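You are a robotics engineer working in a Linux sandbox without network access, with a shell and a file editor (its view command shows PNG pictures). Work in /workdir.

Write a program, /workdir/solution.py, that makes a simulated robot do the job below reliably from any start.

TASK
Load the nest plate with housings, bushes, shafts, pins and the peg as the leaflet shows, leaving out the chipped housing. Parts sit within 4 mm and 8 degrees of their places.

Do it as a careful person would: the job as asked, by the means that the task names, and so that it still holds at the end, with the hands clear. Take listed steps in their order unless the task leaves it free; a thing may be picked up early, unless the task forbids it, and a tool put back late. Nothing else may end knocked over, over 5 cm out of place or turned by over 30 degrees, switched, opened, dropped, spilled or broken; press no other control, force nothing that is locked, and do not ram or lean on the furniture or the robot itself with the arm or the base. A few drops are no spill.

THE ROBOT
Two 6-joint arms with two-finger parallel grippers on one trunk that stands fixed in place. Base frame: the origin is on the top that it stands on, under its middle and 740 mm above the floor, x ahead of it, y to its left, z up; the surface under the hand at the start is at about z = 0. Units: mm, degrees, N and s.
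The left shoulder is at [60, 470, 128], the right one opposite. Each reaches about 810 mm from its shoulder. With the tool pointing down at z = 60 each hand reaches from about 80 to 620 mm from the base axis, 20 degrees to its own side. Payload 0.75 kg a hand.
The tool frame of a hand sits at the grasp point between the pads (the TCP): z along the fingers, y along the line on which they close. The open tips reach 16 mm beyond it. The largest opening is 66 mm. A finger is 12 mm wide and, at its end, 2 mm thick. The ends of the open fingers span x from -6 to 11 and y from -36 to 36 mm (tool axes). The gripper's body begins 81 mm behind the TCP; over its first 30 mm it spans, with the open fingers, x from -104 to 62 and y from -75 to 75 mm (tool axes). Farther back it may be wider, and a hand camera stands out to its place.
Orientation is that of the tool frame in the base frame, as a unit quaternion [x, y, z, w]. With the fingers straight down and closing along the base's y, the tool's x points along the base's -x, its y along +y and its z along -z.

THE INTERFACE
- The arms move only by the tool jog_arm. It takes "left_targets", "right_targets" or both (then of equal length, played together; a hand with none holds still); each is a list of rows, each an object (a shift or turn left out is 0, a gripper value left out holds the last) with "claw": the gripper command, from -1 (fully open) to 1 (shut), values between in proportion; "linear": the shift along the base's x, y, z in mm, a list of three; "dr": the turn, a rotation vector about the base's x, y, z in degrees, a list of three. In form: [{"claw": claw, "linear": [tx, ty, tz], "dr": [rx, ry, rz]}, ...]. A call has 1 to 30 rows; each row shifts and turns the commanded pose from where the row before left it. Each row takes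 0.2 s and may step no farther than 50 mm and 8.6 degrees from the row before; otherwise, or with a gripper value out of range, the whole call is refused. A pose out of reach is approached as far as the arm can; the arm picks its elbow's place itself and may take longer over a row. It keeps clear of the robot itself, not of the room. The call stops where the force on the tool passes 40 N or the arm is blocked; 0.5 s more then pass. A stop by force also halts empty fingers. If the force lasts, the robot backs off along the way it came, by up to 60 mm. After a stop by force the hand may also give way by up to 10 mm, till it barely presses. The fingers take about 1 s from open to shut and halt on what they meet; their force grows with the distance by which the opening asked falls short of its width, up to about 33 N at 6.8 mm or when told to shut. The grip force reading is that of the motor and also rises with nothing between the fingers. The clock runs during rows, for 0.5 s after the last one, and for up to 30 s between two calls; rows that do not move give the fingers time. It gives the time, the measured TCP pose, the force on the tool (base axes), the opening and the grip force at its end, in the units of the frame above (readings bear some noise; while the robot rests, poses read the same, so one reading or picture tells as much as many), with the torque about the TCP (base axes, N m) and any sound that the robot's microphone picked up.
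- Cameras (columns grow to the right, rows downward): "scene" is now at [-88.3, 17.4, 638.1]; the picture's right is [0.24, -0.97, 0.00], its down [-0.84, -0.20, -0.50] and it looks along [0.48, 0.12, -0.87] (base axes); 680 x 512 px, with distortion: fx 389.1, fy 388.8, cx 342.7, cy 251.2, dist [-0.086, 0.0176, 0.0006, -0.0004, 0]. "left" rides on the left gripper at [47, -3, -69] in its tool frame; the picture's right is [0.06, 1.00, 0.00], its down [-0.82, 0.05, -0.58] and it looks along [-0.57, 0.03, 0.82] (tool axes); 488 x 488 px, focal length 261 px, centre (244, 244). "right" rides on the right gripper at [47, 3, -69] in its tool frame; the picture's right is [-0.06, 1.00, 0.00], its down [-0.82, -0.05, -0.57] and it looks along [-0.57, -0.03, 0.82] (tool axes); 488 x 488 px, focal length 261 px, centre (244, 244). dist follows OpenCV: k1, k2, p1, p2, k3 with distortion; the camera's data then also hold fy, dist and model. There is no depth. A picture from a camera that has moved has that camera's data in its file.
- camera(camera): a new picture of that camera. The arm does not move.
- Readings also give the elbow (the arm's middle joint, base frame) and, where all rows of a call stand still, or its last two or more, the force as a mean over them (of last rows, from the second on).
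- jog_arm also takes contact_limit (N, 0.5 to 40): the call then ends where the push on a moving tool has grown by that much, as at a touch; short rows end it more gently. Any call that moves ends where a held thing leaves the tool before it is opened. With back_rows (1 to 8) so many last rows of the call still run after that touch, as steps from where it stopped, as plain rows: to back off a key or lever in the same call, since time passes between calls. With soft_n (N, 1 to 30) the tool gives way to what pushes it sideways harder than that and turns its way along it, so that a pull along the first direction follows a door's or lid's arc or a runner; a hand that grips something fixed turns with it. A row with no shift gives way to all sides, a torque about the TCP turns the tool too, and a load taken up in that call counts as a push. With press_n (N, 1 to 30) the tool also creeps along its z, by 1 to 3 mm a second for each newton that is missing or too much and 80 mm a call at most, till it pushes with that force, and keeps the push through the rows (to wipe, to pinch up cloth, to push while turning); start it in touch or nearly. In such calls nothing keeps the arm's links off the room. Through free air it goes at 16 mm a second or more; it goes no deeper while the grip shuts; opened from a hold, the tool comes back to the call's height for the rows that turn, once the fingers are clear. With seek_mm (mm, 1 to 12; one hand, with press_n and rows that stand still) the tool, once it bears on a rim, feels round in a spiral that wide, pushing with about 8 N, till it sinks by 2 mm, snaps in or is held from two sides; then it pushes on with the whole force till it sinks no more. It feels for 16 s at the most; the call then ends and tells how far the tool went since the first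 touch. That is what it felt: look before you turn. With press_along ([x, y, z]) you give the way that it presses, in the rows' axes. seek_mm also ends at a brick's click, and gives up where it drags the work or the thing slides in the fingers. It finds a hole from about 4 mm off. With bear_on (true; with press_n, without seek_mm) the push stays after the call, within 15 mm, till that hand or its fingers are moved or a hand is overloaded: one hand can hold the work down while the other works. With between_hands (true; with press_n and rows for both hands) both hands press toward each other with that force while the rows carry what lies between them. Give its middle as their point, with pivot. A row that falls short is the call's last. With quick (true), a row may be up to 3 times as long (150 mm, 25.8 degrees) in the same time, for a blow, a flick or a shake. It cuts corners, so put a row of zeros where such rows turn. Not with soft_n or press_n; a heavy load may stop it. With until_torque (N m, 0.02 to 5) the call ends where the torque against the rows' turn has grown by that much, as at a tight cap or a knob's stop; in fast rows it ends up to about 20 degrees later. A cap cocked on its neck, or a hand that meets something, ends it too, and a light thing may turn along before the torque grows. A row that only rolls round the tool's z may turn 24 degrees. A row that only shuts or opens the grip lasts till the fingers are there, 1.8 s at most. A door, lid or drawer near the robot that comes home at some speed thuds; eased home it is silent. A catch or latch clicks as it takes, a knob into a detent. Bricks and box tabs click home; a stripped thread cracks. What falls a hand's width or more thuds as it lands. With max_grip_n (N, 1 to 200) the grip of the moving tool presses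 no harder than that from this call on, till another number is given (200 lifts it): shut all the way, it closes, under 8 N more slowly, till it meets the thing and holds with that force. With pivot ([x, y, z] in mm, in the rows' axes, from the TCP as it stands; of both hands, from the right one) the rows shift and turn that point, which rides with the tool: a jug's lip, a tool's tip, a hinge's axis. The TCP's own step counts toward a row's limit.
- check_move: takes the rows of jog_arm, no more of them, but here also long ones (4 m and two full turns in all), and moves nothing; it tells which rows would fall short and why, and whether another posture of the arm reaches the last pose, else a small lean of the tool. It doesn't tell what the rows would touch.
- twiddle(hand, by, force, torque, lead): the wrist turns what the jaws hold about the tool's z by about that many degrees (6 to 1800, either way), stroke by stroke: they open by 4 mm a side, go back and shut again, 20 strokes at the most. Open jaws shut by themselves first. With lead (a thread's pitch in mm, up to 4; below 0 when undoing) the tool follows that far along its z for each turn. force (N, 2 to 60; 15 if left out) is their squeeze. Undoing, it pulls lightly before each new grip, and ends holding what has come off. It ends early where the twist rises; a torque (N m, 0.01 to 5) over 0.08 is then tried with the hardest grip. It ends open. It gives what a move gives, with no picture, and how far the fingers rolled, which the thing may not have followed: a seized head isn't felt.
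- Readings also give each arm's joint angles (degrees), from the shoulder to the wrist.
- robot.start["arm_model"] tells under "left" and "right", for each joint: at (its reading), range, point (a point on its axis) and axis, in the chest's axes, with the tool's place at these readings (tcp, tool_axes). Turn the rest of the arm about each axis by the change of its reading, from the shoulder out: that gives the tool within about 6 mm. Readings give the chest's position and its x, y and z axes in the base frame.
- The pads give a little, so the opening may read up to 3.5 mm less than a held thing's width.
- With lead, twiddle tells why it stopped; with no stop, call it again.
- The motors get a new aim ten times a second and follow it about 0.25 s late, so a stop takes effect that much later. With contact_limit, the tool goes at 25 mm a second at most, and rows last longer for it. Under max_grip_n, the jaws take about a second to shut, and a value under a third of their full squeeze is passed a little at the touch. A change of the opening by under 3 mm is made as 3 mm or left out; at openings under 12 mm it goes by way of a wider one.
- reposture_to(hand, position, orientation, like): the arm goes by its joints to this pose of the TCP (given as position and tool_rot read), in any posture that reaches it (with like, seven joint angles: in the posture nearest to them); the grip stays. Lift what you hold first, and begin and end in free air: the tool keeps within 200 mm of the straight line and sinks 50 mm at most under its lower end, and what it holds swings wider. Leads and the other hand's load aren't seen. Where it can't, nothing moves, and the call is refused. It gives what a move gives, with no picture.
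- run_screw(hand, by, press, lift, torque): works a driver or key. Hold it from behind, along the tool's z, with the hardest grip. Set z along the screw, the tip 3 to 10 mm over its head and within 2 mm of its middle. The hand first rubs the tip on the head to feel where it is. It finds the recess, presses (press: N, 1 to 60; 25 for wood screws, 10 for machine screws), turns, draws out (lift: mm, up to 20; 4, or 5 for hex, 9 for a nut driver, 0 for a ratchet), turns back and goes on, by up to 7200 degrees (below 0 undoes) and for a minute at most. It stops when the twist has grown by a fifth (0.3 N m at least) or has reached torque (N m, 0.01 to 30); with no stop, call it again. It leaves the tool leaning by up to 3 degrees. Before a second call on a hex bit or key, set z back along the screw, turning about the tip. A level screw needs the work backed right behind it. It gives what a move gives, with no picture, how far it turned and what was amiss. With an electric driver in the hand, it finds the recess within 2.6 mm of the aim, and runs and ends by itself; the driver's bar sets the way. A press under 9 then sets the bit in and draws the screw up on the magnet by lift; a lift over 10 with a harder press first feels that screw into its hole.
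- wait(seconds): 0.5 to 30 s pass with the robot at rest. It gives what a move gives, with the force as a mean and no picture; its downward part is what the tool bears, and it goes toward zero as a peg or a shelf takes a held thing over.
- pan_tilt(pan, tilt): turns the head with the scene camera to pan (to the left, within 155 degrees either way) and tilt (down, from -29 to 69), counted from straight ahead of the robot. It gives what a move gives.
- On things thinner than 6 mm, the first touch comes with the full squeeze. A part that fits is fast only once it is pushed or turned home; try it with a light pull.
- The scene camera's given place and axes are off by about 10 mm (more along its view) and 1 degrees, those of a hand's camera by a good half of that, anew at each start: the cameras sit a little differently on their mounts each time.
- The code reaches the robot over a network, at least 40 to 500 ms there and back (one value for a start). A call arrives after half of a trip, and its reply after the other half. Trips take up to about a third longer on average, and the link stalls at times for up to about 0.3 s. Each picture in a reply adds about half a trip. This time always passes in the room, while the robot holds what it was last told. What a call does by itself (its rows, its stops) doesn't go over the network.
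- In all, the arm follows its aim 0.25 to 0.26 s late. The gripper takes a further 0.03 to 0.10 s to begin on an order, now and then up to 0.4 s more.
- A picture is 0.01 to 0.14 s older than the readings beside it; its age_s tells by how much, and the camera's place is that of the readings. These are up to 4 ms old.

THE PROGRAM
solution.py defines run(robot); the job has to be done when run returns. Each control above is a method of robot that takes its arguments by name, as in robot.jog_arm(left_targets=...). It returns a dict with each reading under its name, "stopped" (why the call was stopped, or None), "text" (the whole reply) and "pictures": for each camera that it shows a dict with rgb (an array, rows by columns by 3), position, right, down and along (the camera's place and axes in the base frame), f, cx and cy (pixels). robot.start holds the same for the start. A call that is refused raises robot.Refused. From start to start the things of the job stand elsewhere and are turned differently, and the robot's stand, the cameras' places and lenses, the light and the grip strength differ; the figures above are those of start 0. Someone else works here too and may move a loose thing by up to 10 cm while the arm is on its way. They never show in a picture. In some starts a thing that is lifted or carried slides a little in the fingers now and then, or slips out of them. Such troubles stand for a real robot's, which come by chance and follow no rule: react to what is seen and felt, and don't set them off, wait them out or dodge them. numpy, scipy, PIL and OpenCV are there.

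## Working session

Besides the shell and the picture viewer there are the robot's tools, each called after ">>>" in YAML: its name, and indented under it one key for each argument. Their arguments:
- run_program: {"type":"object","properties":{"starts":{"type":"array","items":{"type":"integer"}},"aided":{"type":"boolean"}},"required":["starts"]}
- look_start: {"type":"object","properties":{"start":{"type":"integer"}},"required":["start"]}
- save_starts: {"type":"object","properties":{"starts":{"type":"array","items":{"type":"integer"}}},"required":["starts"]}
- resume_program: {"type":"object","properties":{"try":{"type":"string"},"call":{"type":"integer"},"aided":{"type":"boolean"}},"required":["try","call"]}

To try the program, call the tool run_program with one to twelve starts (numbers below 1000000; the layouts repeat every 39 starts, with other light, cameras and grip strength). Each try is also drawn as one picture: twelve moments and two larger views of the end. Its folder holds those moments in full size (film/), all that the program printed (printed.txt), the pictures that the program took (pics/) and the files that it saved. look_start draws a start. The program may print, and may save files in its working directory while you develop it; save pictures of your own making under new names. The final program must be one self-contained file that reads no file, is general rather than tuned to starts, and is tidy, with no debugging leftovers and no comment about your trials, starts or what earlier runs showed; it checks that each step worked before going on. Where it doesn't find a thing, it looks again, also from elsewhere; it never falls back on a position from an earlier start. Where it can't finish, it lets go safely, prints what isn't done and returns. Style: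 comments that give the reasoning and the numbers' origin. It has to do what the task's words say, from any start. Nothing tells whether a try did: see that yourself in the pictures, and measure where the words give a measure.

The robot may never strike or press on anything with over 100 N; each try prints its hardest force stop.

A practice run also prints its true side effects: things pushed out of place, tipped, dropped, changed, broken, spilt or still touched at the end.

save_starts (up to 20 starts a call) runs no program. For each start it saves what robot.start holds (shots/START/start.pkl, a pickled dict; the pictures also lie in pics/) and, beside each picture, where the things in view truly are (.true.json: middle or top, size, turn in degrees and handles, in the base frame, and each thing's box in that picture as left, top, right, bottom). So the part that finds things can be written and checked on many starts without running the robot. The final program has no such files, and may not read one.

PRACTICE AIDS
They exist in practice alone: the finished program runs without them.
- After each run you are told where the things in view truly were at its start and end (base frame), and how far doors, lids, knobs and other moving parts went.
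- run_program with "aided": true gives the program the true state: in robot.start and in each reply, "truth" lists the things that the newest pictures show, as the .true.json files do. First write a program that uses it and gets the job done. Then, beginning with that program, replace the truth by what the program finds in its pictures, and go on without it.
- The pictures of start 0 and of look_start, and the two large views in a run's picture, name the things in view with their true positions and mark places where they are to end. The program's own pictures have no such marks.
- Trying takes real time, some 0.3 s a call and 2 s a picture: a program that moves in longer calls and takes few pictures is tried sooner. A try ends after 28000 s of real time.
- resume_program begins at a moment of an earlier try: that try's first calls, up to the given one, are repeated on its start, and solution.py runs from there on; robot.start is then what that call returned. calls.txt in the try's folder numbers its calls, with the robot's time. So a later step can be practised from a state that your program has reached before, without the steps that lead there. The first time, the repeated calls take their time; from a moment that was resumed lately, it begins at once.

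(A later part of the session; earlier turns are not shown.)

```bash
cd /workdir; cat src/30_view.py; cat w/t40.py; cat w/t37.py
```

```text
# ---------------------------------------------------------------- pictures

# Hue, its tolerance (degrees) and least saturation of the coloured things, after white balance.
TINTS = {"green": (155, 28, 0.30), "blue": (234, 26, 0.28), "brass": (44, 13, 0.42), "orange": (18, 13, 0.48)}
# What changes across an edge, going outward: it gets lighter, the tint ends, or anything at all.
LIGHTER, TINT_ENDS, ANY = range(3)


def ramp(value, low, high):
    return np.clip((value - low) / (high - low), 0, 1)


def sample(image, pixels):
    """Image values at an array of pixel positions."""
    flat, planes = pixels.reshape(-1, 2).T[::-1], np.atleast_3d(image).transpose(2, 0, 1)
    values = [map_coordinates(plane, flat, order=1, mode="nearest") for plane in planes]
    return np.stack(values, -1).reshape(pixels.shape[:-1] + image.shape[2:])


class View:
    """A picture with the true pose of its camera and a mask of what is hidden in it."""

    def __init__(self, picture, frame):
        self.frame = frame
        self.focal = np.array([picture["f"], picture.get("fy", picture["f"])])
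        self.centre = np.array([picture["cx"], picture["cy"]])
        self.distortion = np.array(picture.get("dist", np.zeros(5)), float)
        rgb = picture["rgb"].astype(np.float32)
        # The bench is grey, and lighter than plate and fingers: it sets colour and brightness.
        pixels = grid(np.arange(0, rgb.shape[1], 6), np.arange(0, rgb.shape[0], 6), [0])[:, :2].astype(int)
        near = (abs(self.on_level(pixels, 0)[:, :2] - [280, 0]) < [300, 560]).all(1)
        coarse = rgb[pixels[:, 1], pixels[:, 0]][near if near.mean() > 0.2 else slice(None)]
        level = coarse.mean(1)
        grey = (level > np.percentile(level, 45)) & (np.ptp(coarse, axis=1) < 0.3 * level)
        gain = np.float32(128 / np.median(coarse[grey] if grey.any() else coarse + 1, axis=0))
        self.rgb, self.glare = rgb * gain, min(0.72, 0.95 * gain.min())
        self.hsv = cv2.cvtColor(cv2.GaussianBlur(self.rgb, (0, 0), 0.7) / 255, cv2.COLOR_RGB2HSV)
        self.hidden, self.tints = np.zeros(rgb.shape[:2], np.uint8), {}

    @property
    def eye(self):
        return self.frame[:3, 3]

    def project(self, points):
        local = (np.asarray(points, float) - self.eye) @ self.frame[:3, :3]
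        flat = local[..., :2] / np.maximum(local[..., 2:], 1.0)
        if self.distortion.any():
            k1, k2, p1, p2, k3 = self.distortion
            x, y = flat[..., 0], flat[..., 1]
            r = np.minimum(x * x + y * y, 4.0)
            gain = 1 + r * (k1 + r * (k2 + r * k3))
            flat = np.stack([x * gain + 2 * p1 * x * y + p2 * (r + 2 * x * x),
                             y * gain + p1 * (r + 2 * y * y) + 2 * p2 * x * y], -1)
        return flat * self.focal + self.centre

    def on_level(self, pixels, height):
        """Where the pixels' rays meet a level plane; far off for rays that don't."""
        flat = cv2.undistortPoints(((np.reshape(pixels, (-1, 1, 2)) - self.centre) / self.focal),
                                   np.eye(3), self.distortion)[:, 0]
        rays = np.c_[flat, np.ones(len(flat))] @ self.frame[:3, :3].T
        return self.eye + rays * ((height - self.eye[2]) / np.minimum(rays[:, 2:], -1e-3))

    def shows(self, pixels):
        size = np.array(self.hidden.shape[::-1])
        index = np.clip(pixels, 0, size - 1).round().astype(int)
        inside = ((pixels > 3) & (pixels < size - 4)).all(-1)
        return inside & (self.hidden[index[..., 1], index[..., 0]] == 0)

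    def hide(self, bodies, margin=2):
        """Mask convex bodies, each given by points in the base frame."""
        for points in bodies:
            points = points[(points - self.eye) @ self.frame[:3, 2] > 4]
            if len(points) > 2:
                hull = cv2.convexHull(self.project(points).round().astype(np.int32))
                cv2.fillConvexPoly(self.hidden, hull, 1)
                cv2.polylines(self.hidden, [hull], True, 1, 2 * margin + 1)

    def without(self, bodies, margin=2):
        """A copy of this view in which those bodies are masked as well."""
        view = copy.copy(self)
        view.hidden = self.hidden.copy()
        view.hide(bodies, margin)
        return view

    def tint(self, name):
        """How surely each pixel has that colour, from 0 to 1."""
        if name not in self.tints:
            hue, saturation, value = self.hsv.transpose(2, 0, 1)
            if name == "dark":
                share = ramp(value, 0.27, 0.21) * (1 - self.tint("blue")) * (1 - self.tint("green"))
            elif name == "steel":
                share = ramp(value, 0.29, 0.37) * ramp(saturation, 0.45, 0.3)
            else:
                middle, tolerance, least = TINTS[name]
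                share = (ramp(abs(wrapped(hue - middle)), tolerance + 3, tolerance - 3)
                         * ramp(saturation, least - 0.08, least + 0.08) * ramp(value, 0.05, 0.09))
            if name == "brass":
                # Polished brass may glare white. Unlike paper and floor, such a patch has brass along its border.
                patches, count = label(value > self.glare)
                borders = (maximum_filter(patches, 7) * (patches == 0)).ravel()
                brassy = np.bincount(borders, share.ravel(), count + 1) > 0.15 * np.bincount(borders, None, count + 1)
                share = np.maximum(share, brassy[patches] & (patches > 0))
            self.tints[name] = share.astype(np.float32)
        return self.tints[name]

    def edges_near(self, pixels, normals, kinds, reach, tint):
        """Offset along its normal and strength of the best edge within reach of each pixel."""
        steps = np.arange(-reach - 2.5, reach + 2.6, 0.5)
        line = pixels[:, None] + normals[:, None] * steps[:, None]
        slope = 2 * gaussian_filter1d(sample(self.rgb, line), 1.3, axis=1, order=1, mode="nearest")
        response = np.sqrt((slope ** 2).mean(2))
        response[kinds == LIGHTER] = slope[kinds == LIGHTER].mean(2)
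        peak = (response >= np.roll(response, 1, 1)) & (response > np.roll(response, -1, 1))
        worth = response * peak * (abs(steps) <= reach)
        if tint:
            share = sample(self.tint(tint), line)
            ends = np.clip(np.roll(share, 4, 1) - np.roll(share, -5, 1), 0, 1)
            worth = np.where((kinds == TINT_ENDS)[:, None], worth * ends, worth)
        # The root keeps a strong edge at the end of the reach from outbidding a fair one close by.
        best = (np.sqrt(np.maximum(worth, 0)) * np.exp(-0.5 * (steps / reach) ** 2)).argmax(1).clip(1, len(steps) - 2)
        rows = np.arange(len(best))
        a, b, c = (response[rows, best + k] for k in (-1, 0, 1))
        return steps[best] + 0.25 * np.clip((a - c) / np.minimum(a - 2 * b + c, -1e-6), -2, 2), worth[rows, best]


def best_match(view, pattern, guess, ranges):
    """The pose on the bench, within ranges (x, y, yaw) of a guess, where a light and dark pattern fits best.

    Returns it with its correlation. A coarse search is followed by one four times as fine.
    """
    points, light = pattern
    brightness, best = cv2.GaussianBlur(np.minimum(view.rgb.mean(2), 220), (0, 0), 1.5), (guess, -1.0)
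    for ranges, steps in ((ranges, (16, 16, 8)), ((16, 16, 8), (4, 4, 2))):
        xs, ys, yaws = (np.arange(-reach, reach + 1, step) for reach, step in zip(ranges, steps))
        middles = grid(xs, ys, [0]) + best[0][:3, 3] * [1, 1, 0]
        for yaw in yaws + yaw_of(best[0]):
            pixels = view.project(middles[:, None] + points @ about_z(yaw).T)
            seen = view.shows(pixels)
            columns, rows = (pixels * seen[..., None]).round().astype(int).transpose(2, 0, 1)
            count = seen.sum(1, keepdims=True) + 1e-9
            a, b = ((value - (value * seen).sum(1, keepdims=True) / count) * seen
                    for value in (brightness[rows, columns], light))
            scores = (a * b).sum(1) / np.sqrt((a * a).sum(1) * (b * b).sum(1) + 1e-9) * ramp(seen.mean(1), 0.2, 0.6)
            if scores.max() > best[1]:
                best = standing(*middles[scores.argmax()], yaw), scores.max()
    return best


def normals_of(view, frame, points, tangents):
    """Picture normals of a contour; they point outward if it runs anticlockwise seen from above."""
    along = view.project(placed(frame, points + 0.3 * tangents)) - view.project(placed(frame, points))
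    return along[:, ::-1] * [-1, 1] / (np.linalg.norm(along, axis=1, keepdims=True) + 1e-9)


Fit = collections.namedtuple("Fit", "frame support count")


def fit(views, shape, guess, spread, reaches=(7, 4, 2.5, 2), pivot=pose()):
    """Pull a shape's edges onto those of one or more pictures.

    spread tells how far the guess may be off along and about the axes of pivot, a pose in the
    shape's frame. support is the share of the count visible edge points that found an edge.
    """
    # Blur and glare make a part look a little stouter or slimmer. That is fitted too, lest it be taken for depth.
    prior, step = np.diag(1 / np.square(np.r_[spread, shape.swell])), np.zeros(7)

    def frame_at(change):
        return nudged(guess @ pivot, change[:6]) @ inverse(pivot)

    def matched(view, reach):
        """For each edge point: its distance from the picture's edge, that edge's strength, and seven slopes."""
        def pixels_at(change):
            return view.project(placed(frame_at(change), points * (1 + change[6] / 100 * (1 - UP))))

        points, normals, kinds = shape.edges(view, frame_at(step))
        pixels = pixels_at(step)
        offsets, strength = view.edges_near(pixels, normals, kinds, reach, shape.tint)
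        slopes = [((pixels_at(step + 0.01 * axis) - pixels) * normals).sum(1) / 0.01 for axis in np.eye(7)]
        seen = view.shows(pixels) & view.shows(pixels + 2 * normals) & view.shows(pixels - 2 * normals)
        return np.stack([-offsets, strength, *slopes], 1)[seen]

    for reach in reaches:
        table = np.vstack([matched(view, reach) for view in views])
        if len(table) < 8:
            return Fit(guess, 0.0, 0)
        miss, strength, slopes = table[:, 0], table[:, 1], table[:, 2:]
        # Neighbouring points err alike, so a long outline counts as 60 points of 0.5 pixels' scatter.
        trust = ramp(strength, 1.0, 5.0) * 4 * min(1.0, 60 * len(views) / len(table))
        for scale in np.array([0.7, 0.5, 0.35, 0.25, 0.25]) * reach:
            weighted = slopes.T * trust / (1 + (miss / scale) ** 2) ** 2
            change = -np.linalg.solve(weighted @ slopes + prior, weighted @ miss + prior @ step)
            step, miss = step + change, miss + slopes @ change
    return Fit(frame_at(step), float(np.mean((abs(miss) < 1.1) & (strength > 2))), len(table))


def best_fit(views, shape, guesses, *settings):
    return max((fit(views, shape, guess, *settings) for guess in guesses), key=lambda found: found.support)


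exec(open('/workdir/w/t38.py').read().split('def one')[0])
def one(i):
    o=D[i];B,v,kind,seat=setup(o);out=[]
    mid=np.vstack(kind.shape.bodies_at(seat.frame)).mean(0)
    v=v.without([b for t in B.things if t.seat for b in t.bodies if np.linalg.norm(t.middle-v.eye)<np.linalg.norm(mid-v.eye)])
    piv=pose(kind.height/2*UP);shape=seated_shape(kind)
    level=fit([v],shape,seat.frame,[1.5,1.5,.3,.2,.2,3],(5,3,2,2),piv)
    # rim poses: shifted toward the raised side
    ways=np.array([[1,0,0],[-1,0,0],[0,1,0],[0,-1,0.]])
    starts=[nudged(seat.frame,np.r_[2.5*w+2*UP,4.5*np.cross(w,UP)]) for w in ways]
    for sh,spread in ((kind.shape,[1.5,1.5,.3,.2,.2,3]),(kind.shape,[1.5,1.5,1,1,1,3]),(kind.shape,[2,2,1,3,3,3]),(shape,[1.5,1.5,1,1,1,3])):
        fs=[fit([v],sh,s,spread,(5,3,2,2),piv) for s in starts];f=max(fs,key=lambda f:f.support)
        out.append((lean_of(f.frame),f.support,level.support,*step_between(seat.frame,f.frame)))
    return out
if __name__=='__main__':
    A=np.array(Pool(2).map(one,range(len(D)),8));pickle.dump(A,open('/tmp/t40.pkl','wb'))
    T=np.array([o['truth']['tilt']>0 for o in D])
    np.set_printoptions(precision=2,suppress=True,linewidth=150)
    for k in range(A.shape[1]):
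        g=A[:,k,1]-A[:,k,2]
        print('level: lean',np.percentile(A[~T,k,0],[50,90,97,99,100]),'gain',np.percentile(g[~T],[50,90,97,99,100]));print(A[T,k])
# collect, for every housing placement in aided runs, the three views before, the view after release, state and truth
exec(open('/workdir/w/recs.py').read())
import re,os
out=[]
for d in sorted(glob.glob('/workdir/runs/0[23]*_start*')):
    if not os.path.exists(d+'/states.pkl') or not os.path.exists(d+'/trace.txt') or int(os.path.basename(d)[:3])<20: continue
    try: R=Rec(os.path.basename(d))
    except Exception: continue
    if R.dir!=d or not any(r.get('truth') for _,_,r in R.log[:60]): continue
    lines=open(d+'/trace.txt').read().split('\n');first=int(re.match(r'\[(\d+)',lines[0]).group(1))
    if first>60: continue
    S=pickle.load(open(d+'/states.pkl','rb'));go=None;held=[];plunge=None
    for l in lines:
        m=re.match(r'\[(\d+)\] (green|blue) housing (left|right) .*-> ([AB]\d)',l)
        if m: go=(int(m.group(1)),m.group(2)+' housing',m.group(4));held=[];plunge=None
        m=re.match(r'\[(\d+)\] +held',l)
        if m: held.append(int(m.group(1)))
        m=re.match(r'\[(\d+)\] +(plunge|wiggled) \[(.*)\]',l)
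        if m: plunge=[float(x) for x in m.group(3).split()]
        if re.search('DROP|PRINT|review',l) and 'impossible' not in l: go=None
        m=re.match(r'\[(\d+)\] +seen (\w+) housing (\w+) \[(.*?)\] ([\d.]+)',l)
        if m and go and plunge and m.group(3)==go[2]:
            n=int(m.group(1));s=S[max(k for k in S if k<=go[0])];spot=placed(s['plate'],Plate.NESTS[go[2]])
            T=[t for t in R.log[n-1][2].get('truth') or [] if t['name']=='printed housing' and np.hypot(*(t['centre']-spot)[:2])<15]
            if T: out.append(dict(run=os.path.basename(d),n=n,kind=go[1],nest=go[2],held=held,plunge=plunge,seen=[float(x) for x in m.group(4).split()],sure=float(m.group(5)),truth=T[0],state=s,pic=list(R.log[n-1][2]['pictures'].values())[0],view=R.views[n]))
            go=None
pickle.dump(out,open('/tmp/t37.pkl','wb'));print(len(out),sum(o['truth']['tilt']>0 for o in out))
```

```bash
cd /workdir; cat src/10_geometry.py src/40_shapes.py
```

```text
"""Load the nest plate as its leaflet shows, leaving out the chipped housing.

The joints' readings and the cameras' mounts are several degrees and millimetres off, so both arms are
first calibrated on the plate. The head then surveys the bench, and the parts are moved one at a time,
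in the leaflet's order. Each is measured from close by before it is taken, measured again together
with its seat while it is held over that, lowered with a few newtons, and looked at once it is let go.
All measuring is done by fitting a part's known outline to the edges in a picture.

Whatever goes otherwise than planned raises a Setback. The job then puts down what it holds, looks
for what is missing, stands fallen parts up again, and carries on from what it sees.
"""
import collections
import contextlib
import copy
import itertools

import cv2
import numpy as np
from scipy.ndimage import binary_fill_holes, gaussian_filter, gaussian_filter1d, label, map_coordinates, maximum_filter
from scipy.optimize import least_squares, linear_sum_assignment
from scipy.spatial.transform import Rotation

# ---------------------------------------------------------------- poses
# A pose is a 4 x 4 matrix; lengths are in mm and angles in degrees.

UP = np.array([0.0, 0.0, 1.0])


def pose(position=(0, 0, 0), rotation=np.eye(3)):
    matrix = np.eye(4)
    matrix[:3, :3], matrix[:3, 3] = rotation, position
    return matrix


def about_y(angle):
    c, s = np.cos(np.radians(angle)), np.sin(np.radians(angle))
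    return np.array([[c, 0, s], [0, 1, 0], [-s, 0, c]])


def about_z(angle):
    c, s = np.cos(np.radians(angle)), np.sin(np.radians(angle))
    return np.array([[c, -s, 0], [s, c, 0], [0, 0, 1]])


def turned(vector):
    return cv2.Rodrigues(np.radians(np.array(vector, float)))[0]


def turn_of(rotation):
    return Rotation.from_matrix(rotation).as_rotvec(degrees=True)


def inverse(frame):
    return pose(-frame[:3, :3].T @ frame[:3, 3], frame[:3, :3].T)


def placed(frame, points):
    return np.asarray(points, float) @ frame[:3, :3].T + frame[:3, 3]


def nudged(frame, step):
    """The pose shifted by step[:3] and turned by step[3:], both in its own axes."""
    return frame @ pose(step[:3], turned(step[3:]))


def step_between(a, b):
    """The step that nudges pose a into pose b."""
    relative = inverse(a) @ b
    return np.r_[relative[:3, 3], turn_of(relative[:3, :3])]


def shifted(frame, shift):
    return pose(frame[:3, 3] + shift, frame[:3, :3])


def standing(x, y, z=0.0, yaw=0.0):
    return pose((x, y, z), about_z(yaw))


def bearing(vector):
    return np.degrees(np.arctan2(vector[1], vector[0]))


def yaw_of(frame):
    return bearing(frame[:3, 0])


def lean_of(frame):
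    return np.degrees(np.arccos(np.clip(frame[2, 2], -1, 1)))


def wrapped(angle, period=360.0):
    return (angle + period / 2) % period - period / 2


def apart(a, b):
    """Distance of two poses as seen from above."""
    return np.linalg.norm(a[:2, 3] - b[:2, 3])


def grid(xs, ys, zs):
    return np.stack(np.meshgrid(xs, ys, zs, indexing="ij"), -1).reshape(-1, 3).astype(float)


def hand_pose(position, heading, tilt=0.0):
    """Fingers down, the camera looking toward heading, the tips swung that way by tilt."""
    return pose(position, about_z(heading) @ about_y(180 - tilt))


def heading_of(hand):
    return bearing(hand[:3, 1]) - 90


# ---------------------------------------------------------------- shapes
# All sizes were measured in calibrated close-ups. A part's origin is the middle of its foot.


def circle(radius, height, count=40):
    angles = np.linspace(0, 2 * np.pi, count, endpoint=False)
    return np.c_[radius * np.cos(angles), radius * np.sin(angles), np.full(count, height)]


def barrel(radius, low, high, bevel_low=0.0, bevel_high=0.0):
    return np.vstack([circle(radius - bevel_low, low), circle(radius, low + bevel_low),
                      circle(radius, high - bevel_high), circle(radius - bevel_high, high)])


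def slab(length, width, high, corner):
    ring = circle(corner, 0.0, 24) @ about_z(7.5).T
    ring[:, :2] += np.sign(ring[:, :2]) * [length / 2 - corner, width / 2 - corner]
    return np.vstack([ring, ring + high * UP])


def finger_bodies(opening):
    """The two fingers as convex bodies in the tool frame: wedges from the tips back to their rail."""
    wedge = np.array([[-1, 0, 15.5], [9.6, 0, 15.5], [-1, 2, 15.5], [9.6, 2, 15.5], [25, 0, -25], [19, 22, -30],
                      [-14, 0, -40], [-14, 22, -40], [25, 0, -45], [25, 40, -45],
                      [-20, 0, -75], [-20, 45, -75], [25, 0, -75], [25, 45, -75]])
    return [(wedge + [0, opening / 2, 0]) * [1, sign, 1] for sign in (1, -1)]


def within_hull(hull, pixels, margin):
    sides = np.roll(hull, -1, 0) - hull
    outward = sides[:, ::-1] * [1, -1] / (np.linalg.norm(sides, axis=1, keepdims=True) + 1e-9)
    return (((pixels[:, None] - hull) * outward).sum(2) < margin).all(1)


class Shape:
    """A part as convex bodies, whose joint outline is its silhouette, and rims seen on its ends."""

    swell = 2.5  # per cent

    def __init__(self, tint, bodies, rims):
        self.tint, self.bodies, self.rims = tint, bodies, rims

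    def bodies_at(self, frame):
        return [placed(frame, body) for body in self.bodies]

    def above(self, height):
        """What shows of the part when it stands in a hole up to that height."""
        return Shape(self.tint, [np.maximum(body, [-np.inf, -np.inf, height]) for body in self.bodies], self.rims)

    def edges(self, view, frame):
        outlines = []
        for body in self.bodies:
            pixels = view.project(placed(frame, body))
            order = cv2.convexHull(pixels.astype(np.float32), returnPoints=False)[:, 0]
            outlines.append((body[order], pixels[order]))
        pieces = []
        for corners, hull in outlines:
            sides = np.roll(hull, -1, 0) - hull
            lengths = np.linalg.norm(sides, axis=1) + 1e-9
            ends = np.cumsum(lengths)
            marks = np.linspace(0, ends[-1], int(np.clip(ends[-1] / 3, 16, 110)), endpoint=False)
            side = np.searchsorted(ends, marks, "right")
            share = 1 - (ends[side] - marks) / lengths[side]
            points = corners[side] + (np.roll(corners, -1, 0) - corners)[side] * share[:, None]
            pixels = view.project(placed(frame, points))
            free = np.ones(len(points), bool)
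            for _, other in outlines:
                if other is not hull:
                    free &= ~within_hull(other, pixels, 0.3)
            normals = sides[side, ::-1] * [1, -1] / lengths[side, None]
            pieces.append((points[free], normals[free], np.full(free.sum(), TINT_ENDS if self.tint else ANY)))
        eye = placed(inverse(frame), view.eye)
        low, high = self.bodies[0][:, 2].min(), self.bodies[-1][:, 2].max()
        for radius, height in self.rims:
            if eye[2] > high + 8 if height > (low + high) / 2 else eye[2] < low - 8:
                points = circle(radius, height, int(np.clip(2 * radius * view.focal[0] / np.linalg.norm(eye), 10, 40)))
                pieces.append((points, normals_of(view, frame, points, np.cross(UP, points) / radius),
                               np.full(len(points), ANY)))
        return [np.concatenate(column) for column in zip(*pieces)]


class Fingertips:
    """The outline of the two open fingers' ends, in the tool frame."""

    tint, swell = None, 0.01

    def edges(self, view, frame):
        line = np.array([[-2.7, 0, 5], [-0.9, 0, 15.4], [9.6, 0, 15.4], [12.6, 8, 0]]) + [0, OPEN / 2, 0]
        sides = [(a, b) for path in (line[::-1], line * [1, -1, 1]) for a, b in zip(path, path[1:])]
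        points = np.vstack([np.linspace(a, b, 12)[1:-1] for a, b in sides])
        tangents = np.repeat([(b - a) / np.linalg.norm(b - a) for a, b in sides], 10, axis=0)
        return points, normals_of(view, frame, points, tangents), np.full(len(points), LIGHTER)


class Socket:
    """The light rim of the READY socket; its origin is in the middle of the mouth."""

    tint, swell = None, 2.5

    def edges(self, view, frame):
        points = np.vstack([circle(12.45, 0.0), circle(7.4, -0.4)])
        tangents = np.cross(UP, points) / np.repeat([-12.45, 7.4], 40)[:, None]
        return points, normals_of(view, frame, points, tangents), np.full(len(points), LIGHTER)


class Plate:
    """The nest plate. Its origin is on its top, amid the pockets; x points to row A, y to column 1."""

    tint, swell = None, 0.01
    TOP, DEPTH = 16.0, 1.8
    POCKET = np.array([50.9, 60.9])
    NESTS = {row + column: np.array([x, y, 0.0]) for row, x in (("A", 43.15), ("B", -43.15))
             for column, y in (("1", 85.4), ("2", 0.0), ("3", -85.4))}
    SOCKET = np.array([42.8, -159.2, 16.0])
    CORNERS = np.array([[89.7, 138.0, 0], [-89.7, 138.0, 0], [-89.7, -191.5, 0], [89.7, -191.5, 0]])

    def __init__(self, empty=tuple(NESTS)):
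        self.empty = empty

    def edges(self, view, frame):
        eye = placed(inverse(frame), view.eye)
        points, tangents = [], []
        for name in self.empty:
            corners = self.NESTS[name] + np.c_[self.POCKET / 2 * [[1, 1], [1, -1], [-1, -1], [-1, 1]], np.zeros(4)]
            for a, b in zip(corners, np.roll(corners, -1, 0)):
                # Where the eye sees a pocket's wall, the light floor begins at the wall's foot.
                sunk = self.DEPTH * (np.cross(b - a, UP) @ (eye - a) > 0)
                points += list(np.linspace(a, b, 10)[1:-1] - sunk * UP)
                tangents += [b - a] * 8
        for a, b in zip(self.CORNERS, np.roll(self.CORNERS, -1, 0)):
            # The near sides show a striped flank; only the far ones stand clean against the bench.
            if np.cross(b - a, UP) @ (eye - a) < 0:
                points += list(np.linspace(a, b, 24)[2:-2])
                tangents += [b - a] * 20
        points, tangents = np.reshape(points, (-1, 3)), np.reshape(tangents, (-1, 3))
        tangents = tangents / np.linalg.norm(tangents, axis=1, keepdims=True)
        return points, normals_of(view, frame, points, tangents), np.full(len(points), LIGHTER)

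    @classmethod
    def pattern(cls):
        """Points of the top and whether they are light: the pockets' floors are, the rest is dark."""
        points = grid(np.arange(-84, 85, 12), np.arange(-182, 134, 13), [0])
        light = [(abs(points - middle)[:, :2] < cls.POCKET / 2).all(1) for middle in cls.NESTS.values()]
        return points + cls.TOP * UP, np.any(light, axis=0)


# The leaflet is an A3 sheet that leans back until its top is 265 mm high; x runs up the sheet.
LEAFLET, LEAFLET_LEAN = np.array([297.0, 420.0]), pose(rotation=about_y(-63.2))


def leaflet_pattern():
    """Points and whether they are light: the gutters between the 3 x 3 figures are, these and the surround not."""
    points = grid(np.arange(-21, 320, 11), np.arange(-231, 232, 11), [0])
    up, across = points[:, 0], points[:, 1]
    beyond = np.maximum(abs(up - LEAFLET[0] / 2) - LEAFLET[0] / 2, abs(across) - LEAFLET[1] / 2)
    from_figure = np.maximum(abs(wrapped(across, 135)) / 55, abs(wrapped(up - 46, 87)) / 34)
    light = (beyond < -3) & (up < 270) & (from_figure > 1)
    sure = light | (beyond > 5) | ((up < 270) & (from_figure < 0.5))
    return placed(LEAFLET_LEAN, points[sure]), light[sure]


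# grip: the height on the part where the pads take it. width: what lies between them there.
# period: the turn after which the part looks the same, or 0 if it is round. count: how many there are.
Kind = collections.namedtuple("Kind", "name tint shape height grip width period count")
FLANGE = slab(57.8, 47.8, 4.7, 8)
GREEN = Kind("green housing", "green",
             Shape("green", [FLANGE, barrel(20.3, 4.7, 20, 0, 1)], [(13.2, 18.6), (12.9, 0)]),
             height=20, grip=16, width=40.6, period=180, count=4)
BLUE = Kind("blue housing", "blue",
            Shape("blue", [FLANGE, barrel(18.3, 4.7, 23, 0, 1.3)], [(13.5, 21), (13.5, 0)]),
            height=23, grip=17, width=36.6, period=180, count=3)
BUSH = Kind("bush", "brass",
            Shape("brass", [barrel(12.4, 0, 14.4, 0.7), barrel(17, 14.4, 22, 0, 0.55)], [(9, 21.3), (8.6, 0)]),
            height=22, grip=19, width=34, period=0, count=3)
SHAFT = Kind("shaft", "dark", Shape(None, [barrel(8, 0, 66, 1.2, 1.2)], []),
             height=66, grip=39, width=16, period=0, count=3)
PIN = Kind("pin", None, Shape(None, [barrel(12.5, 0, 57, 0.8, 1.5)], [(11.3, 56.8), (11.3, 0.2)]),
           height=57, grip=34, width=25, period=0, count=3)
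PEG = Kind("peg", "orange", Shape("orange", [barrel(6.7, 0, 14.7, 0.9), barrel(10.9, 14.7, 34, 1.5, 1.5)], []),
           height=34, grip=25, width=21.8, period=0, count=1)
# Near the plate a bush's flank mirrors other colours; only its top still looks like itself.
BUSH_TOP = Shape(None, [barrel(17, 21.4, 22, 0, 0.55)], [])
REVERSIBLE = (SHAFT, PIN)  # both ends are alike
# The shafts' rack and the peg's stand only have to be kept clear of. The rack is as yellow as brass.
RACK = Kind("rack", "brass", Shape("brass", [slab(170, 100, 20, 1)], []),
            height=20, grip=0, width=100, period=180, count=1)
STAND = Kind("stand", "dark", Shape(None, [slab(50, 40, 14, 1)], []),
             height=14, grip=0, width=40, period=180, count=1)
RACK_HOLES = grid([-56, 0, 56], [-25, 25], [0])
```

```bash
cd /workdir; cat src/65_finding.py
```

```text
# ---------------------------------------------------------------- finding parts

SURE = 0.52  # real parts rate above this, stains and shadows below
FALLEN = 9.0  # a part that leans less is righted by the closing fingers


def share_of(view, tint, pixels):
    seen = view.shows(pixels)
    return (sample(view.tint(tint), pixels) * seen).sum() / max(seen.sum(), 1)


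def visible(view, bodies):
    """The share of the bodies' corners that the picture shows."""
    return view.shows(view.project(np.vstack(bodies))).mean()


def slopes_of(image, blur):
    return blur * np.stack([gaussian_filter(image, blur, order) for order in ((0, 1), (1, 0))], -1)


def alignment(view, slopes, shape, frame, shifts=np.zeros(3), count=60):
    """How much more a picture changes across a part's outline than along it: 0 for grain, up to 1.

    It is worked out for each of an array of small shifts of the part.
    """
    points, normals, _ = shape.edges(view, frame)
    thin = slice(None, None, 1 + len(points) // count)
    pixels, normals = view.project(shifts[..., None, :] + placed(frame, points[thin])), normals[thin]
    seen = view.shows(pixels)
    columns, rows = np.moveaxis((pixels * seen[..., None]).round().astype(int), -1, 0)
    slope = slopes[rows, columns]
    lead = abs((slope * normals).sum(-1)) - abs((slope * normals[:, ::-1] * [1, -1]).sum(-1))
    return (np.clip(lead / 2, -1, 1) * seen).sum(-1) / np.maximum(seen.sum(-1), 0.8 * len(normals))


def outlined(view, shape, frame):
    """The alignment of one pose, taken in full detail."""
    return alignment(view, slopes_of(view.rgb.mean(2), 1.0), shape, frame, count=500)


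def seeds(view, kind, tint, rests, xs, ys):
    """Poses on a grid where the picture looks like a part in one of those rest poses, the likeliest first."""
    spots = grid(xs, ys, [0]).reshape(len(xs), len(ys), 3)
    scores = np.zeros((len(rests), len(xs), len(ys)))
    if tint:
        pixels = view.project(spots + placed(rests[0], kind.height / 2 * UP))
        # A bore shows the bench, and would push the peak off the middle.
        patches = binary_fill_holes((sample(view.tint(tint), pixels) > 0.5) & view.shows(pixels))
        scores[0], least = gaussian_filter(1.0 * patches, max(kind.width, kind.height / 2) / 3 / (xs[1] - xs[0])), 0.2
    else:
        # Bare steel is as grey as the bench; only its outline tells. That changes little within a tile.
        distance = np.linalg.norm(spots.mean((0, 1)) - view.eye)
        slopes, least = slopes_of(view.rgb.mean(2), np.clip(1.5 * view.focal[0] / distance, 1, 2.5)), 0.28
        for i, j in itertools.product(range(0, len(xs), 16), range(0, len(ys), 16)):
            tile = spots[i:i + 16, j:j + 16]
            if view.shows(view.project(tile)).any():
                middle = tile.mean((0, 1))
                scores[:, i:i + 16, j:j + 16] = [
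                    alignment(view, slopes, kind.shape, shifted(rest, middle), tile - middle) for rest in rests]
    score = scores.max(0)
    peaks = sorted(np.argwhere((score == maximum_filter(score, 9)) & (score > least)), key=lambda at: -score[tuple(at)])
    return [shifted(rests[scores[:, i, j].argmax()], spots[i, j]) for i, j in peaks]


def rating(view, kind, shape, found):
    """How surely a fit shows that kind of part, from 0 to 1."""
    if found.count < 12:
        return 0.0
    points, normals, _ = shape.edges(view, found.frame)
    outline = view.project(placed(found.frame, points))
    inner = np.vstack([(body - body.mean(0)) * 0.75 + body.mean(0) for body in shape.bodies_at(found.frame)])
    if kind.tint:
        coloured = share_of(view, kind.tint, view.project(inner)) - share_of(view, kind.tint, outline + 3 * normals) / 2
        return found.support * ramp(coloured, 0.15, 0.45) * ramp(visible(view, [inner]), 0.25, 0.6)
    # Steel is grey all over, and stands on the bench, not in front of the lighter floor.
    _, saturation, value = sample(view.hsv, view.project(inner)).T
    steel = np.mean((saturation < 0.3) & (value > 0.17))
    around = np.percentile(sample(view.hsv, outline + 4 * normals)[:, 2], 40)
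    return outlined(view, shape, found.frame) * ramp(steel, 0.6, 0.9) * ramp(around, 0.7, 0.6)


def measure(view, kind, shape, guess, yaws=(0,)):
    """Fit a part that rests near a guess, turned by one of the yaws; returns its pose and rating."""
    scale = view.focal[0] / np.linalg.norm(guess[:3, 3] - view.eye)
    reaches = np.maximum(np.array([7, 4, 2.5, 1.5, 1]) * scale, [4, 3, 2.5, 2, 2])
    spread = [8, 8, 0.3, 0.05, 0.05, 15 if kind.period or lean_of(guess) > FALLEN else 0.01]
    found = best_fit([view], shape, [guess @ standing(0, 0, 0, yaw) for yaw in yaws], spread, reaches,
                     pose(kind.height / 2 * UP, guess[:3, :3].T))
    return found.frame, rating(view, kind, shape, found)


def centred(kind, middle, rotation):
    return pose(middle, rotation) @ pose(-kind.height / 2 * UP)


def upside_down(kind, frame):
    return frame @ pose(kind.height * UP, about_y(180))


def attitudes(kind):
    """Rotations of a part, close enough together for a fit to get from the nearest to the true one."""
    if kind in REVERSIBLE:
        leans = [(0, 1), (20, 8), (40, 12), (58, 20), (74, 24), (90, 24)]
    else:
        leans = [(0, 1), (30, 8), (70, 12), (95, 12), (120, 12), (150, 8), (180, 1)]
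    return [about_z(toward) @ about_y(lean) @ about_z(yaw) for lean, count in leans
            for toward in np.arange(count) * 360 / count
            for yaw in range(0, kind.period or 1, 30 if count == 1 else 90)]


def locate(views, kind, spot, floor):
    """A part in any pose within 170 mm of a spot, as pictures from several sides agree on it, with its rating.

    floor gives the height of what lies under a point. Each picture suggests rays; along these all
    attitudes are tried in all pictures, the best are fitted, and the winner's neighbourhood is tried again.
    """
    shape, (xs, ys) = kind.shape, (np.arange(-170, 170, 3.0) + middle for middle in spot[:2])
    slopes = [slopes_of(20 * view.tint(shape.tint) if shape.tint else view.rgb.mean(2), 2.0) for view in views]

    def sunk(frame):
        return floor(placed(frame, kind.height / 2 * UP)) - np.vstack(shape.bodies_at(frame))[:, 2].min()

    def filled(view, frame):
        """Clutter has outlines too, but not the part's colour within them."""
        core = np.vstack([circle(kind.width / 5, height, 6) for height in np.linspace(0.15, 0.85, 5) * kind.height])
        return 1.0 if shape.tint else share_of(view, kind.tint or "steel", view.project(placed(frame, core)))

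    def plausible(view, found):
        sureness = rating(view, kind, shape, found) * ramp(filled(view, found.frame), 0.1, 0.5)
        if kind is SHAFT:
            # A strip of the plate is as dark as a shaft, but flat: it lacks the outline of one that lies on top.
            sureness *= ramp(outlined(view, shape, shifted(found.frame, max(sunk(found.frame), 0) * UP)), 0.3, 0.55)
        return sureness

    def starts_among(middles):
        shifts = middles - middles.mean(0)
        for rotation in attitudes(kind):
            frame = centred(kind, middles.mean(0), rotation)
            scores = sum(alignment(view, slope, shape, frame, shifts, 30) for view, slope in zip(views, slopes))
            scores *= shifts[:, 2] > sunk(frame) - 7
            yield scores.max(), shifted(frame, shifts[scores.argmax()])

    def fitted(starts):
        for _, start in sorted(starts, key=lambda pair: -pair[0])[:16]:
            found = fit(views, shape, start, [5, 5, 5, 15, 15, 25 if kind.period else 0.01], (8, 6, 4, 2.5, 2),
                        pose(kind.height / 2 * UP))
            weights = np.array([visible(view, shape.bodies_at(found.frame)) for view in views])
            ratings = [plausible(view, found) for view in views]
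            sureness = weights @ ratings / max(weights.sum(), 1.2) * ramp(found.support, 0.4, 0.65)
            yield found.frame, sureness * (sunk(found.frame) < 5)

    rests = [centred(kind, (floor(spot) + kind.width / 2 + 4) * UP, about_z(yaw) @ about_y(90))
             for yaw in range(0, 180, 15)] + [pose(floor(spot) * UP)]
    starts, near, wide = [], np.arange(-6, 7, 3), np.arange(-12, 13, 3)
    for view, tint in itertools.product(views, {kind.tint, shape.tint}):
        likely = [seed for seed in seeds(view, kind, tint, rests, xs, ys) if tint or filled(view, seed) > 0.55]
        for seed in likely[:2 if tint else 4]:
            pixel = view.project(placed(seed, kind.height / 2 * UP))
            ray = np.array([view.on_level(pixel, height) for height in np.arange(8, 66, 4)])
            starts += starts_among((ray + grid(near, near, [0])).reshape(-1, 3))
    best = max(fitted(starts), key=lambda pair: pair[1], default=(pose(), 0.0))
    if best[1] > 0:
        again = fitted(starts_among(placed(best[0], kind.height / 2 * UP) + grid(wide, wide, wide)))
        best = max(best, *again, key=lambda pair: pair[1])
    # Views from above leave the height in doubt: what seems within 6 mm of the floor rests on it.
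    gap = sunk(best[0])
    return shifted(best[0], gap * (abs(gap) < 6) * UP), best[1]


def flange_corners(view, guess):
    """For each corner of a green housing: is it there? None where it is hidden or too far off to tell.

    The chip takes all beyond 25 mm from the middle, so the points lie 30 to 32 mm out, round the screw hole.
    """
    frame, sureness = measure(view, GREEN, GREEN.shape, guess)
    if sureness < SURE or np.linalg.norm(frame[:3, 3] - view.eye) > 320:
        return [None] * 4
    view = view.without([placed(frame, GREEN.shape.bodies[1])])
    patch = np.array([[26.5, 16.5, 4.7], [25.8, 18.5, 4.7], [24.5, 20.2, 4.7], [22.5, 21.3, 4.7], [24, 19, 4.7]])
    corners = []
    for signs in ([1, 1, 1], [1, -1, 1], [-1, -1, 1], [-1, 1, 1]):
        pixels = view.project(placed(frame, patch * signs))
        share = share_of(view, "green", pixels)
        corners.append(None if view.shows(pixels).sum() < 3 or 0.3 < share < 0.55 else share > 0.5)
    return corners


class Thing:
    """A part with its pose, how sure and from how far it was seen, and the seat that it fills, if any."""

    def __init__(self, kind, frame, rating, distance):
        self.kind, self.frame, self.rating, self.distance = kind, frame, rating, distance
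        self.seat, self.setbacks = None, 0
        self.astray = False  # True if it does not simply stand on the bench or in the rack
        self.seen_round = False  # True if its pose was found in pictures from several sides
        self.whole = None if kind is GREEN else True  # None: not yet inspected

    @property
    def middle(self):
        return placed(self.frame, self.kind.height / 2 * UP)

    @property
    def bodies(self):
        return self.kind.shape.bodies_at(self.frame)

    @property
    def obstacles(self):
        if self.kind in (RACK, STAND):
            return [Obstacle(self.frame, self.kind.shape.bodies[0][:, :2].max(0), 0, self.kind.height)]
        return [Obstacle(standing(*body.mean(0)[:2]), (0, 0),
                         np.linalg.norm((body - body.mean(0))[:, :2], axis=1).max(), body[:, 2].max())
                for body in self.bodies]


class Bench:
    """What is known of the bench: plate, leaflet, pegboard and loose things."""

    def __init__(self, plate, leaflet, wall):
        self.plate, self.leaflet, self.wall, self.things = plate, leaflet, wall, []
        self.mirages = []  # what seemed to be there from afar, and was not from close by

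    @property
    def plate_obstacle(self):
        return Obstacle(self.plate @ pose(Plate.CORNERS.mean(0)), np.ptp(Plate.CORNERS[:, :2], axis=0) / 2, 0, 0)

    @property
    def fixtures(self):
        sheet = Obstacle(self.leaflet @ LEAFLET_LEAN @ standing(LEAFLET[0] / 2, 0), LEAFLET / 2, 10, 10)
        return ROBOT + [self.wall, sheet, self.plate_obstacle]

    def obstacles(self, *excepted):
        return self.fixtures + [obstacle for thing in self.things if thing not in excepted
                                for obstacle in thing.obstacles]

    def loose(self, kind):
        return [thing for thing in self.things if thing.kind is kind and not thing.seat]

    def in_nest(self, nest):
        return [thing for thing in self.things if nest and thing.seat == nest]

    def floor(self, spot):
        return (Plate.TOP - Plate.DEPTH) * (clearance(spot[None] * [1, 1, 0], [self.plate_obstacle]) == 0)

    def resting(self, kind, frame):
        """A part's pose when it stands on what lies under it, and the shape that shows of it there."""
        frame = standing(*frame[:2, 3], 0, yaw_of(frame))
        if kind is SHAFT and any(clearance(frame[None, :3, 3], rack.obstacles) == 0 for rack in self.loose(RACK)):
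            # The rack is 20 mm high, its holes 15 mm deep.
            return shifted(frame, 5 * UP), kind.shape.above(15)
        return frame, kind.shape

    def masked(self, view, kind):
        """The view without what could be mistaken for that kind of part."""
        bodies = [placed(self.leaflet @ LEAFLET_LEAN, grid([-6, 303], [-216, 216], [0]))]
        if kind.tint in ("dark", None):
            bodies += ROBOT_BODIES
        if kind.tint == "dark":
            bodies.append(placed(self.plate, np.vstack([Plate.CORNERS, Plate.CORNERS - Plate.TOP * UP])))
        for thing in self.things:
            if thing.kind is RACK:
                confusing = kind is BUSH  # shafts stand in it, and must not be masked with it
            else:
                alike = thing.kind.tint == kind.tint or (kind.tint in ("dark", None) and thing.kind.tint)
                confusing = thing.seat or thing.astray or (alike and thing.kind is not kind)
            # A scrap of the rack may pass for a bush, which must not hide the rack in turn.
            if confusing and (kind, thing.kind) != (RACK, BUSH):
                bodies += thing.bodies
        return view.without(bodies, 1)

    def scan(self, view, middle, reach):
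        """Bring the loose things within reach of a spot up to date with a picture."""
        xs, ys = (np.arange(-half, half, 3.0) + centre for centre, half in zip(middle, np.broadcast_to(reach, 2)))
        for kind in (RACK, GREEN, BLUE, BUSH, PEG, SHAFT, STAND, PIN):
            clean, confirmed = self.masked(view, kind), []
            for thing in self.loose(kind):
                if (abs(thing.frame[:2, 3] - middle[:2]) < reach).all() and not thing.astray:
                    start, shape = self.resting(kind, thing.frame)
                    frame, sureness = measure(clean, kind, shape, start)
                    self.enter(clean, kind, frame, sureness, confirmed)
                    close = np.linalg.norm(frame[:3, 3] - view.eye) < max(thing.distance - 100, 300)
                    if sureness < 0.35 and close and visible(clean, thing.bodies) > 0.9:
                        thing.rating = 0.0
                        self.mirages.append(thing)
            holes = [pose(hole) for rack in self.loose(RACK) for hole in placed(rack.frame, RACK_HOLES)
                     if kind is SHAFT and (abs(hole[:2] - middle[:2]) < reach).all()]
            for seed in holes + seeds(clean, kind, kind.tint, [pose()], xs, ys)[:30]:
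                start, shape = self.resting(kind, seed)
                fresh = all(apart(start, thing.frame) > kind.width / 2 + 8 for thing in confirmed)
                in_reach = min(apart(start, pose(shoulder)) for shoulder in SHOULDERS.values()) < 760
                if fresh and in_reach and clearance(start[None, :3, 3] + UP, self.fixtures) > 8:
                    yaws = range(0, 180, 30) if kind.period else (0,)
                    self.enter(clean, kind, *measure(clean, kind, shape, start, yaws), confirmed)
            # Where more turn up than there are, those seen worst and from afar are the false ones.
            ranked = sorted((thing for thing in self.things if thing.kind is kind),
                            key=lambda thing: (not thing.seat, not thing.astray, thing.distance / 2500 - thing.rating))
            self.things = [thing for thing in self.things if thing.rating > 0 and thing not in ranked[kind.count:]]

    def find_astray(self, views, kind, spot):
        """The likeliest part of that kind near a spot that is not yet known, in whatever pose."""
        known = [body for thing in self.things for body in thing.bodies
                 if thing.kind is kind or (kind, thing.kind) in ((BUSH, RACK), (SHAFT, STAND))]
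        known += [placed(self.leaflet @ LEAFLET_LEAN, grid([6, 303], [-216, 216], [0]))]
        known += [] if kind.shape.tint else ROBOT_BODIES
        frame, sureness = locate([view.without(known, 1) for view in views], kind, spot, self.floor)
        thing = Thing(kind, frame, sureness, np.linalg.norm(frame[:3, 3] - views[0].eye))
        thing.astray, thing.seen_round = lean_of(frame) > 5 or frame[2, 3] > 3, True
        if not thing.astray:
            thing.frame = standing(*thing.middle[:2], 0, yaw_of(frame))
        return thing

    def enter(self, view, kind, frame, rating, confirmed):
        """Add a measured part, or update the known one at that place unless that was seen much better."""
        distance = np.linalg.norm(frame[:3, 3] - view.eye)
        refuted = any(other.kind is kind and apart(other.frame, frame) < 20 for other in self.mirages)
        if rating < SURE or (refuted and distance > 300):
            return
        # Two parts cannot be that close together, so they are one, and its best sighting stays.
        same = [thing for thing in self.loose(kind) if apart(thing.frame, frame) < max(25, 0.8 * kind.width)]
        thing = min(same or [Thing(kind, frame, rating, distance)], key=lambda one: (not one.astray, one.distance))
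        self.things = [other for other in self.things if other not in same] + [thing]
        as_good = distance < thing.distance + 80 and rating > thing.rating - 0.3 * (thing not in confirmed)
        if as_good and not thing.astray:
            thing.frame, thing.rating, thing.distance = frame, rating, distance
        confirmed.append(thing)
```

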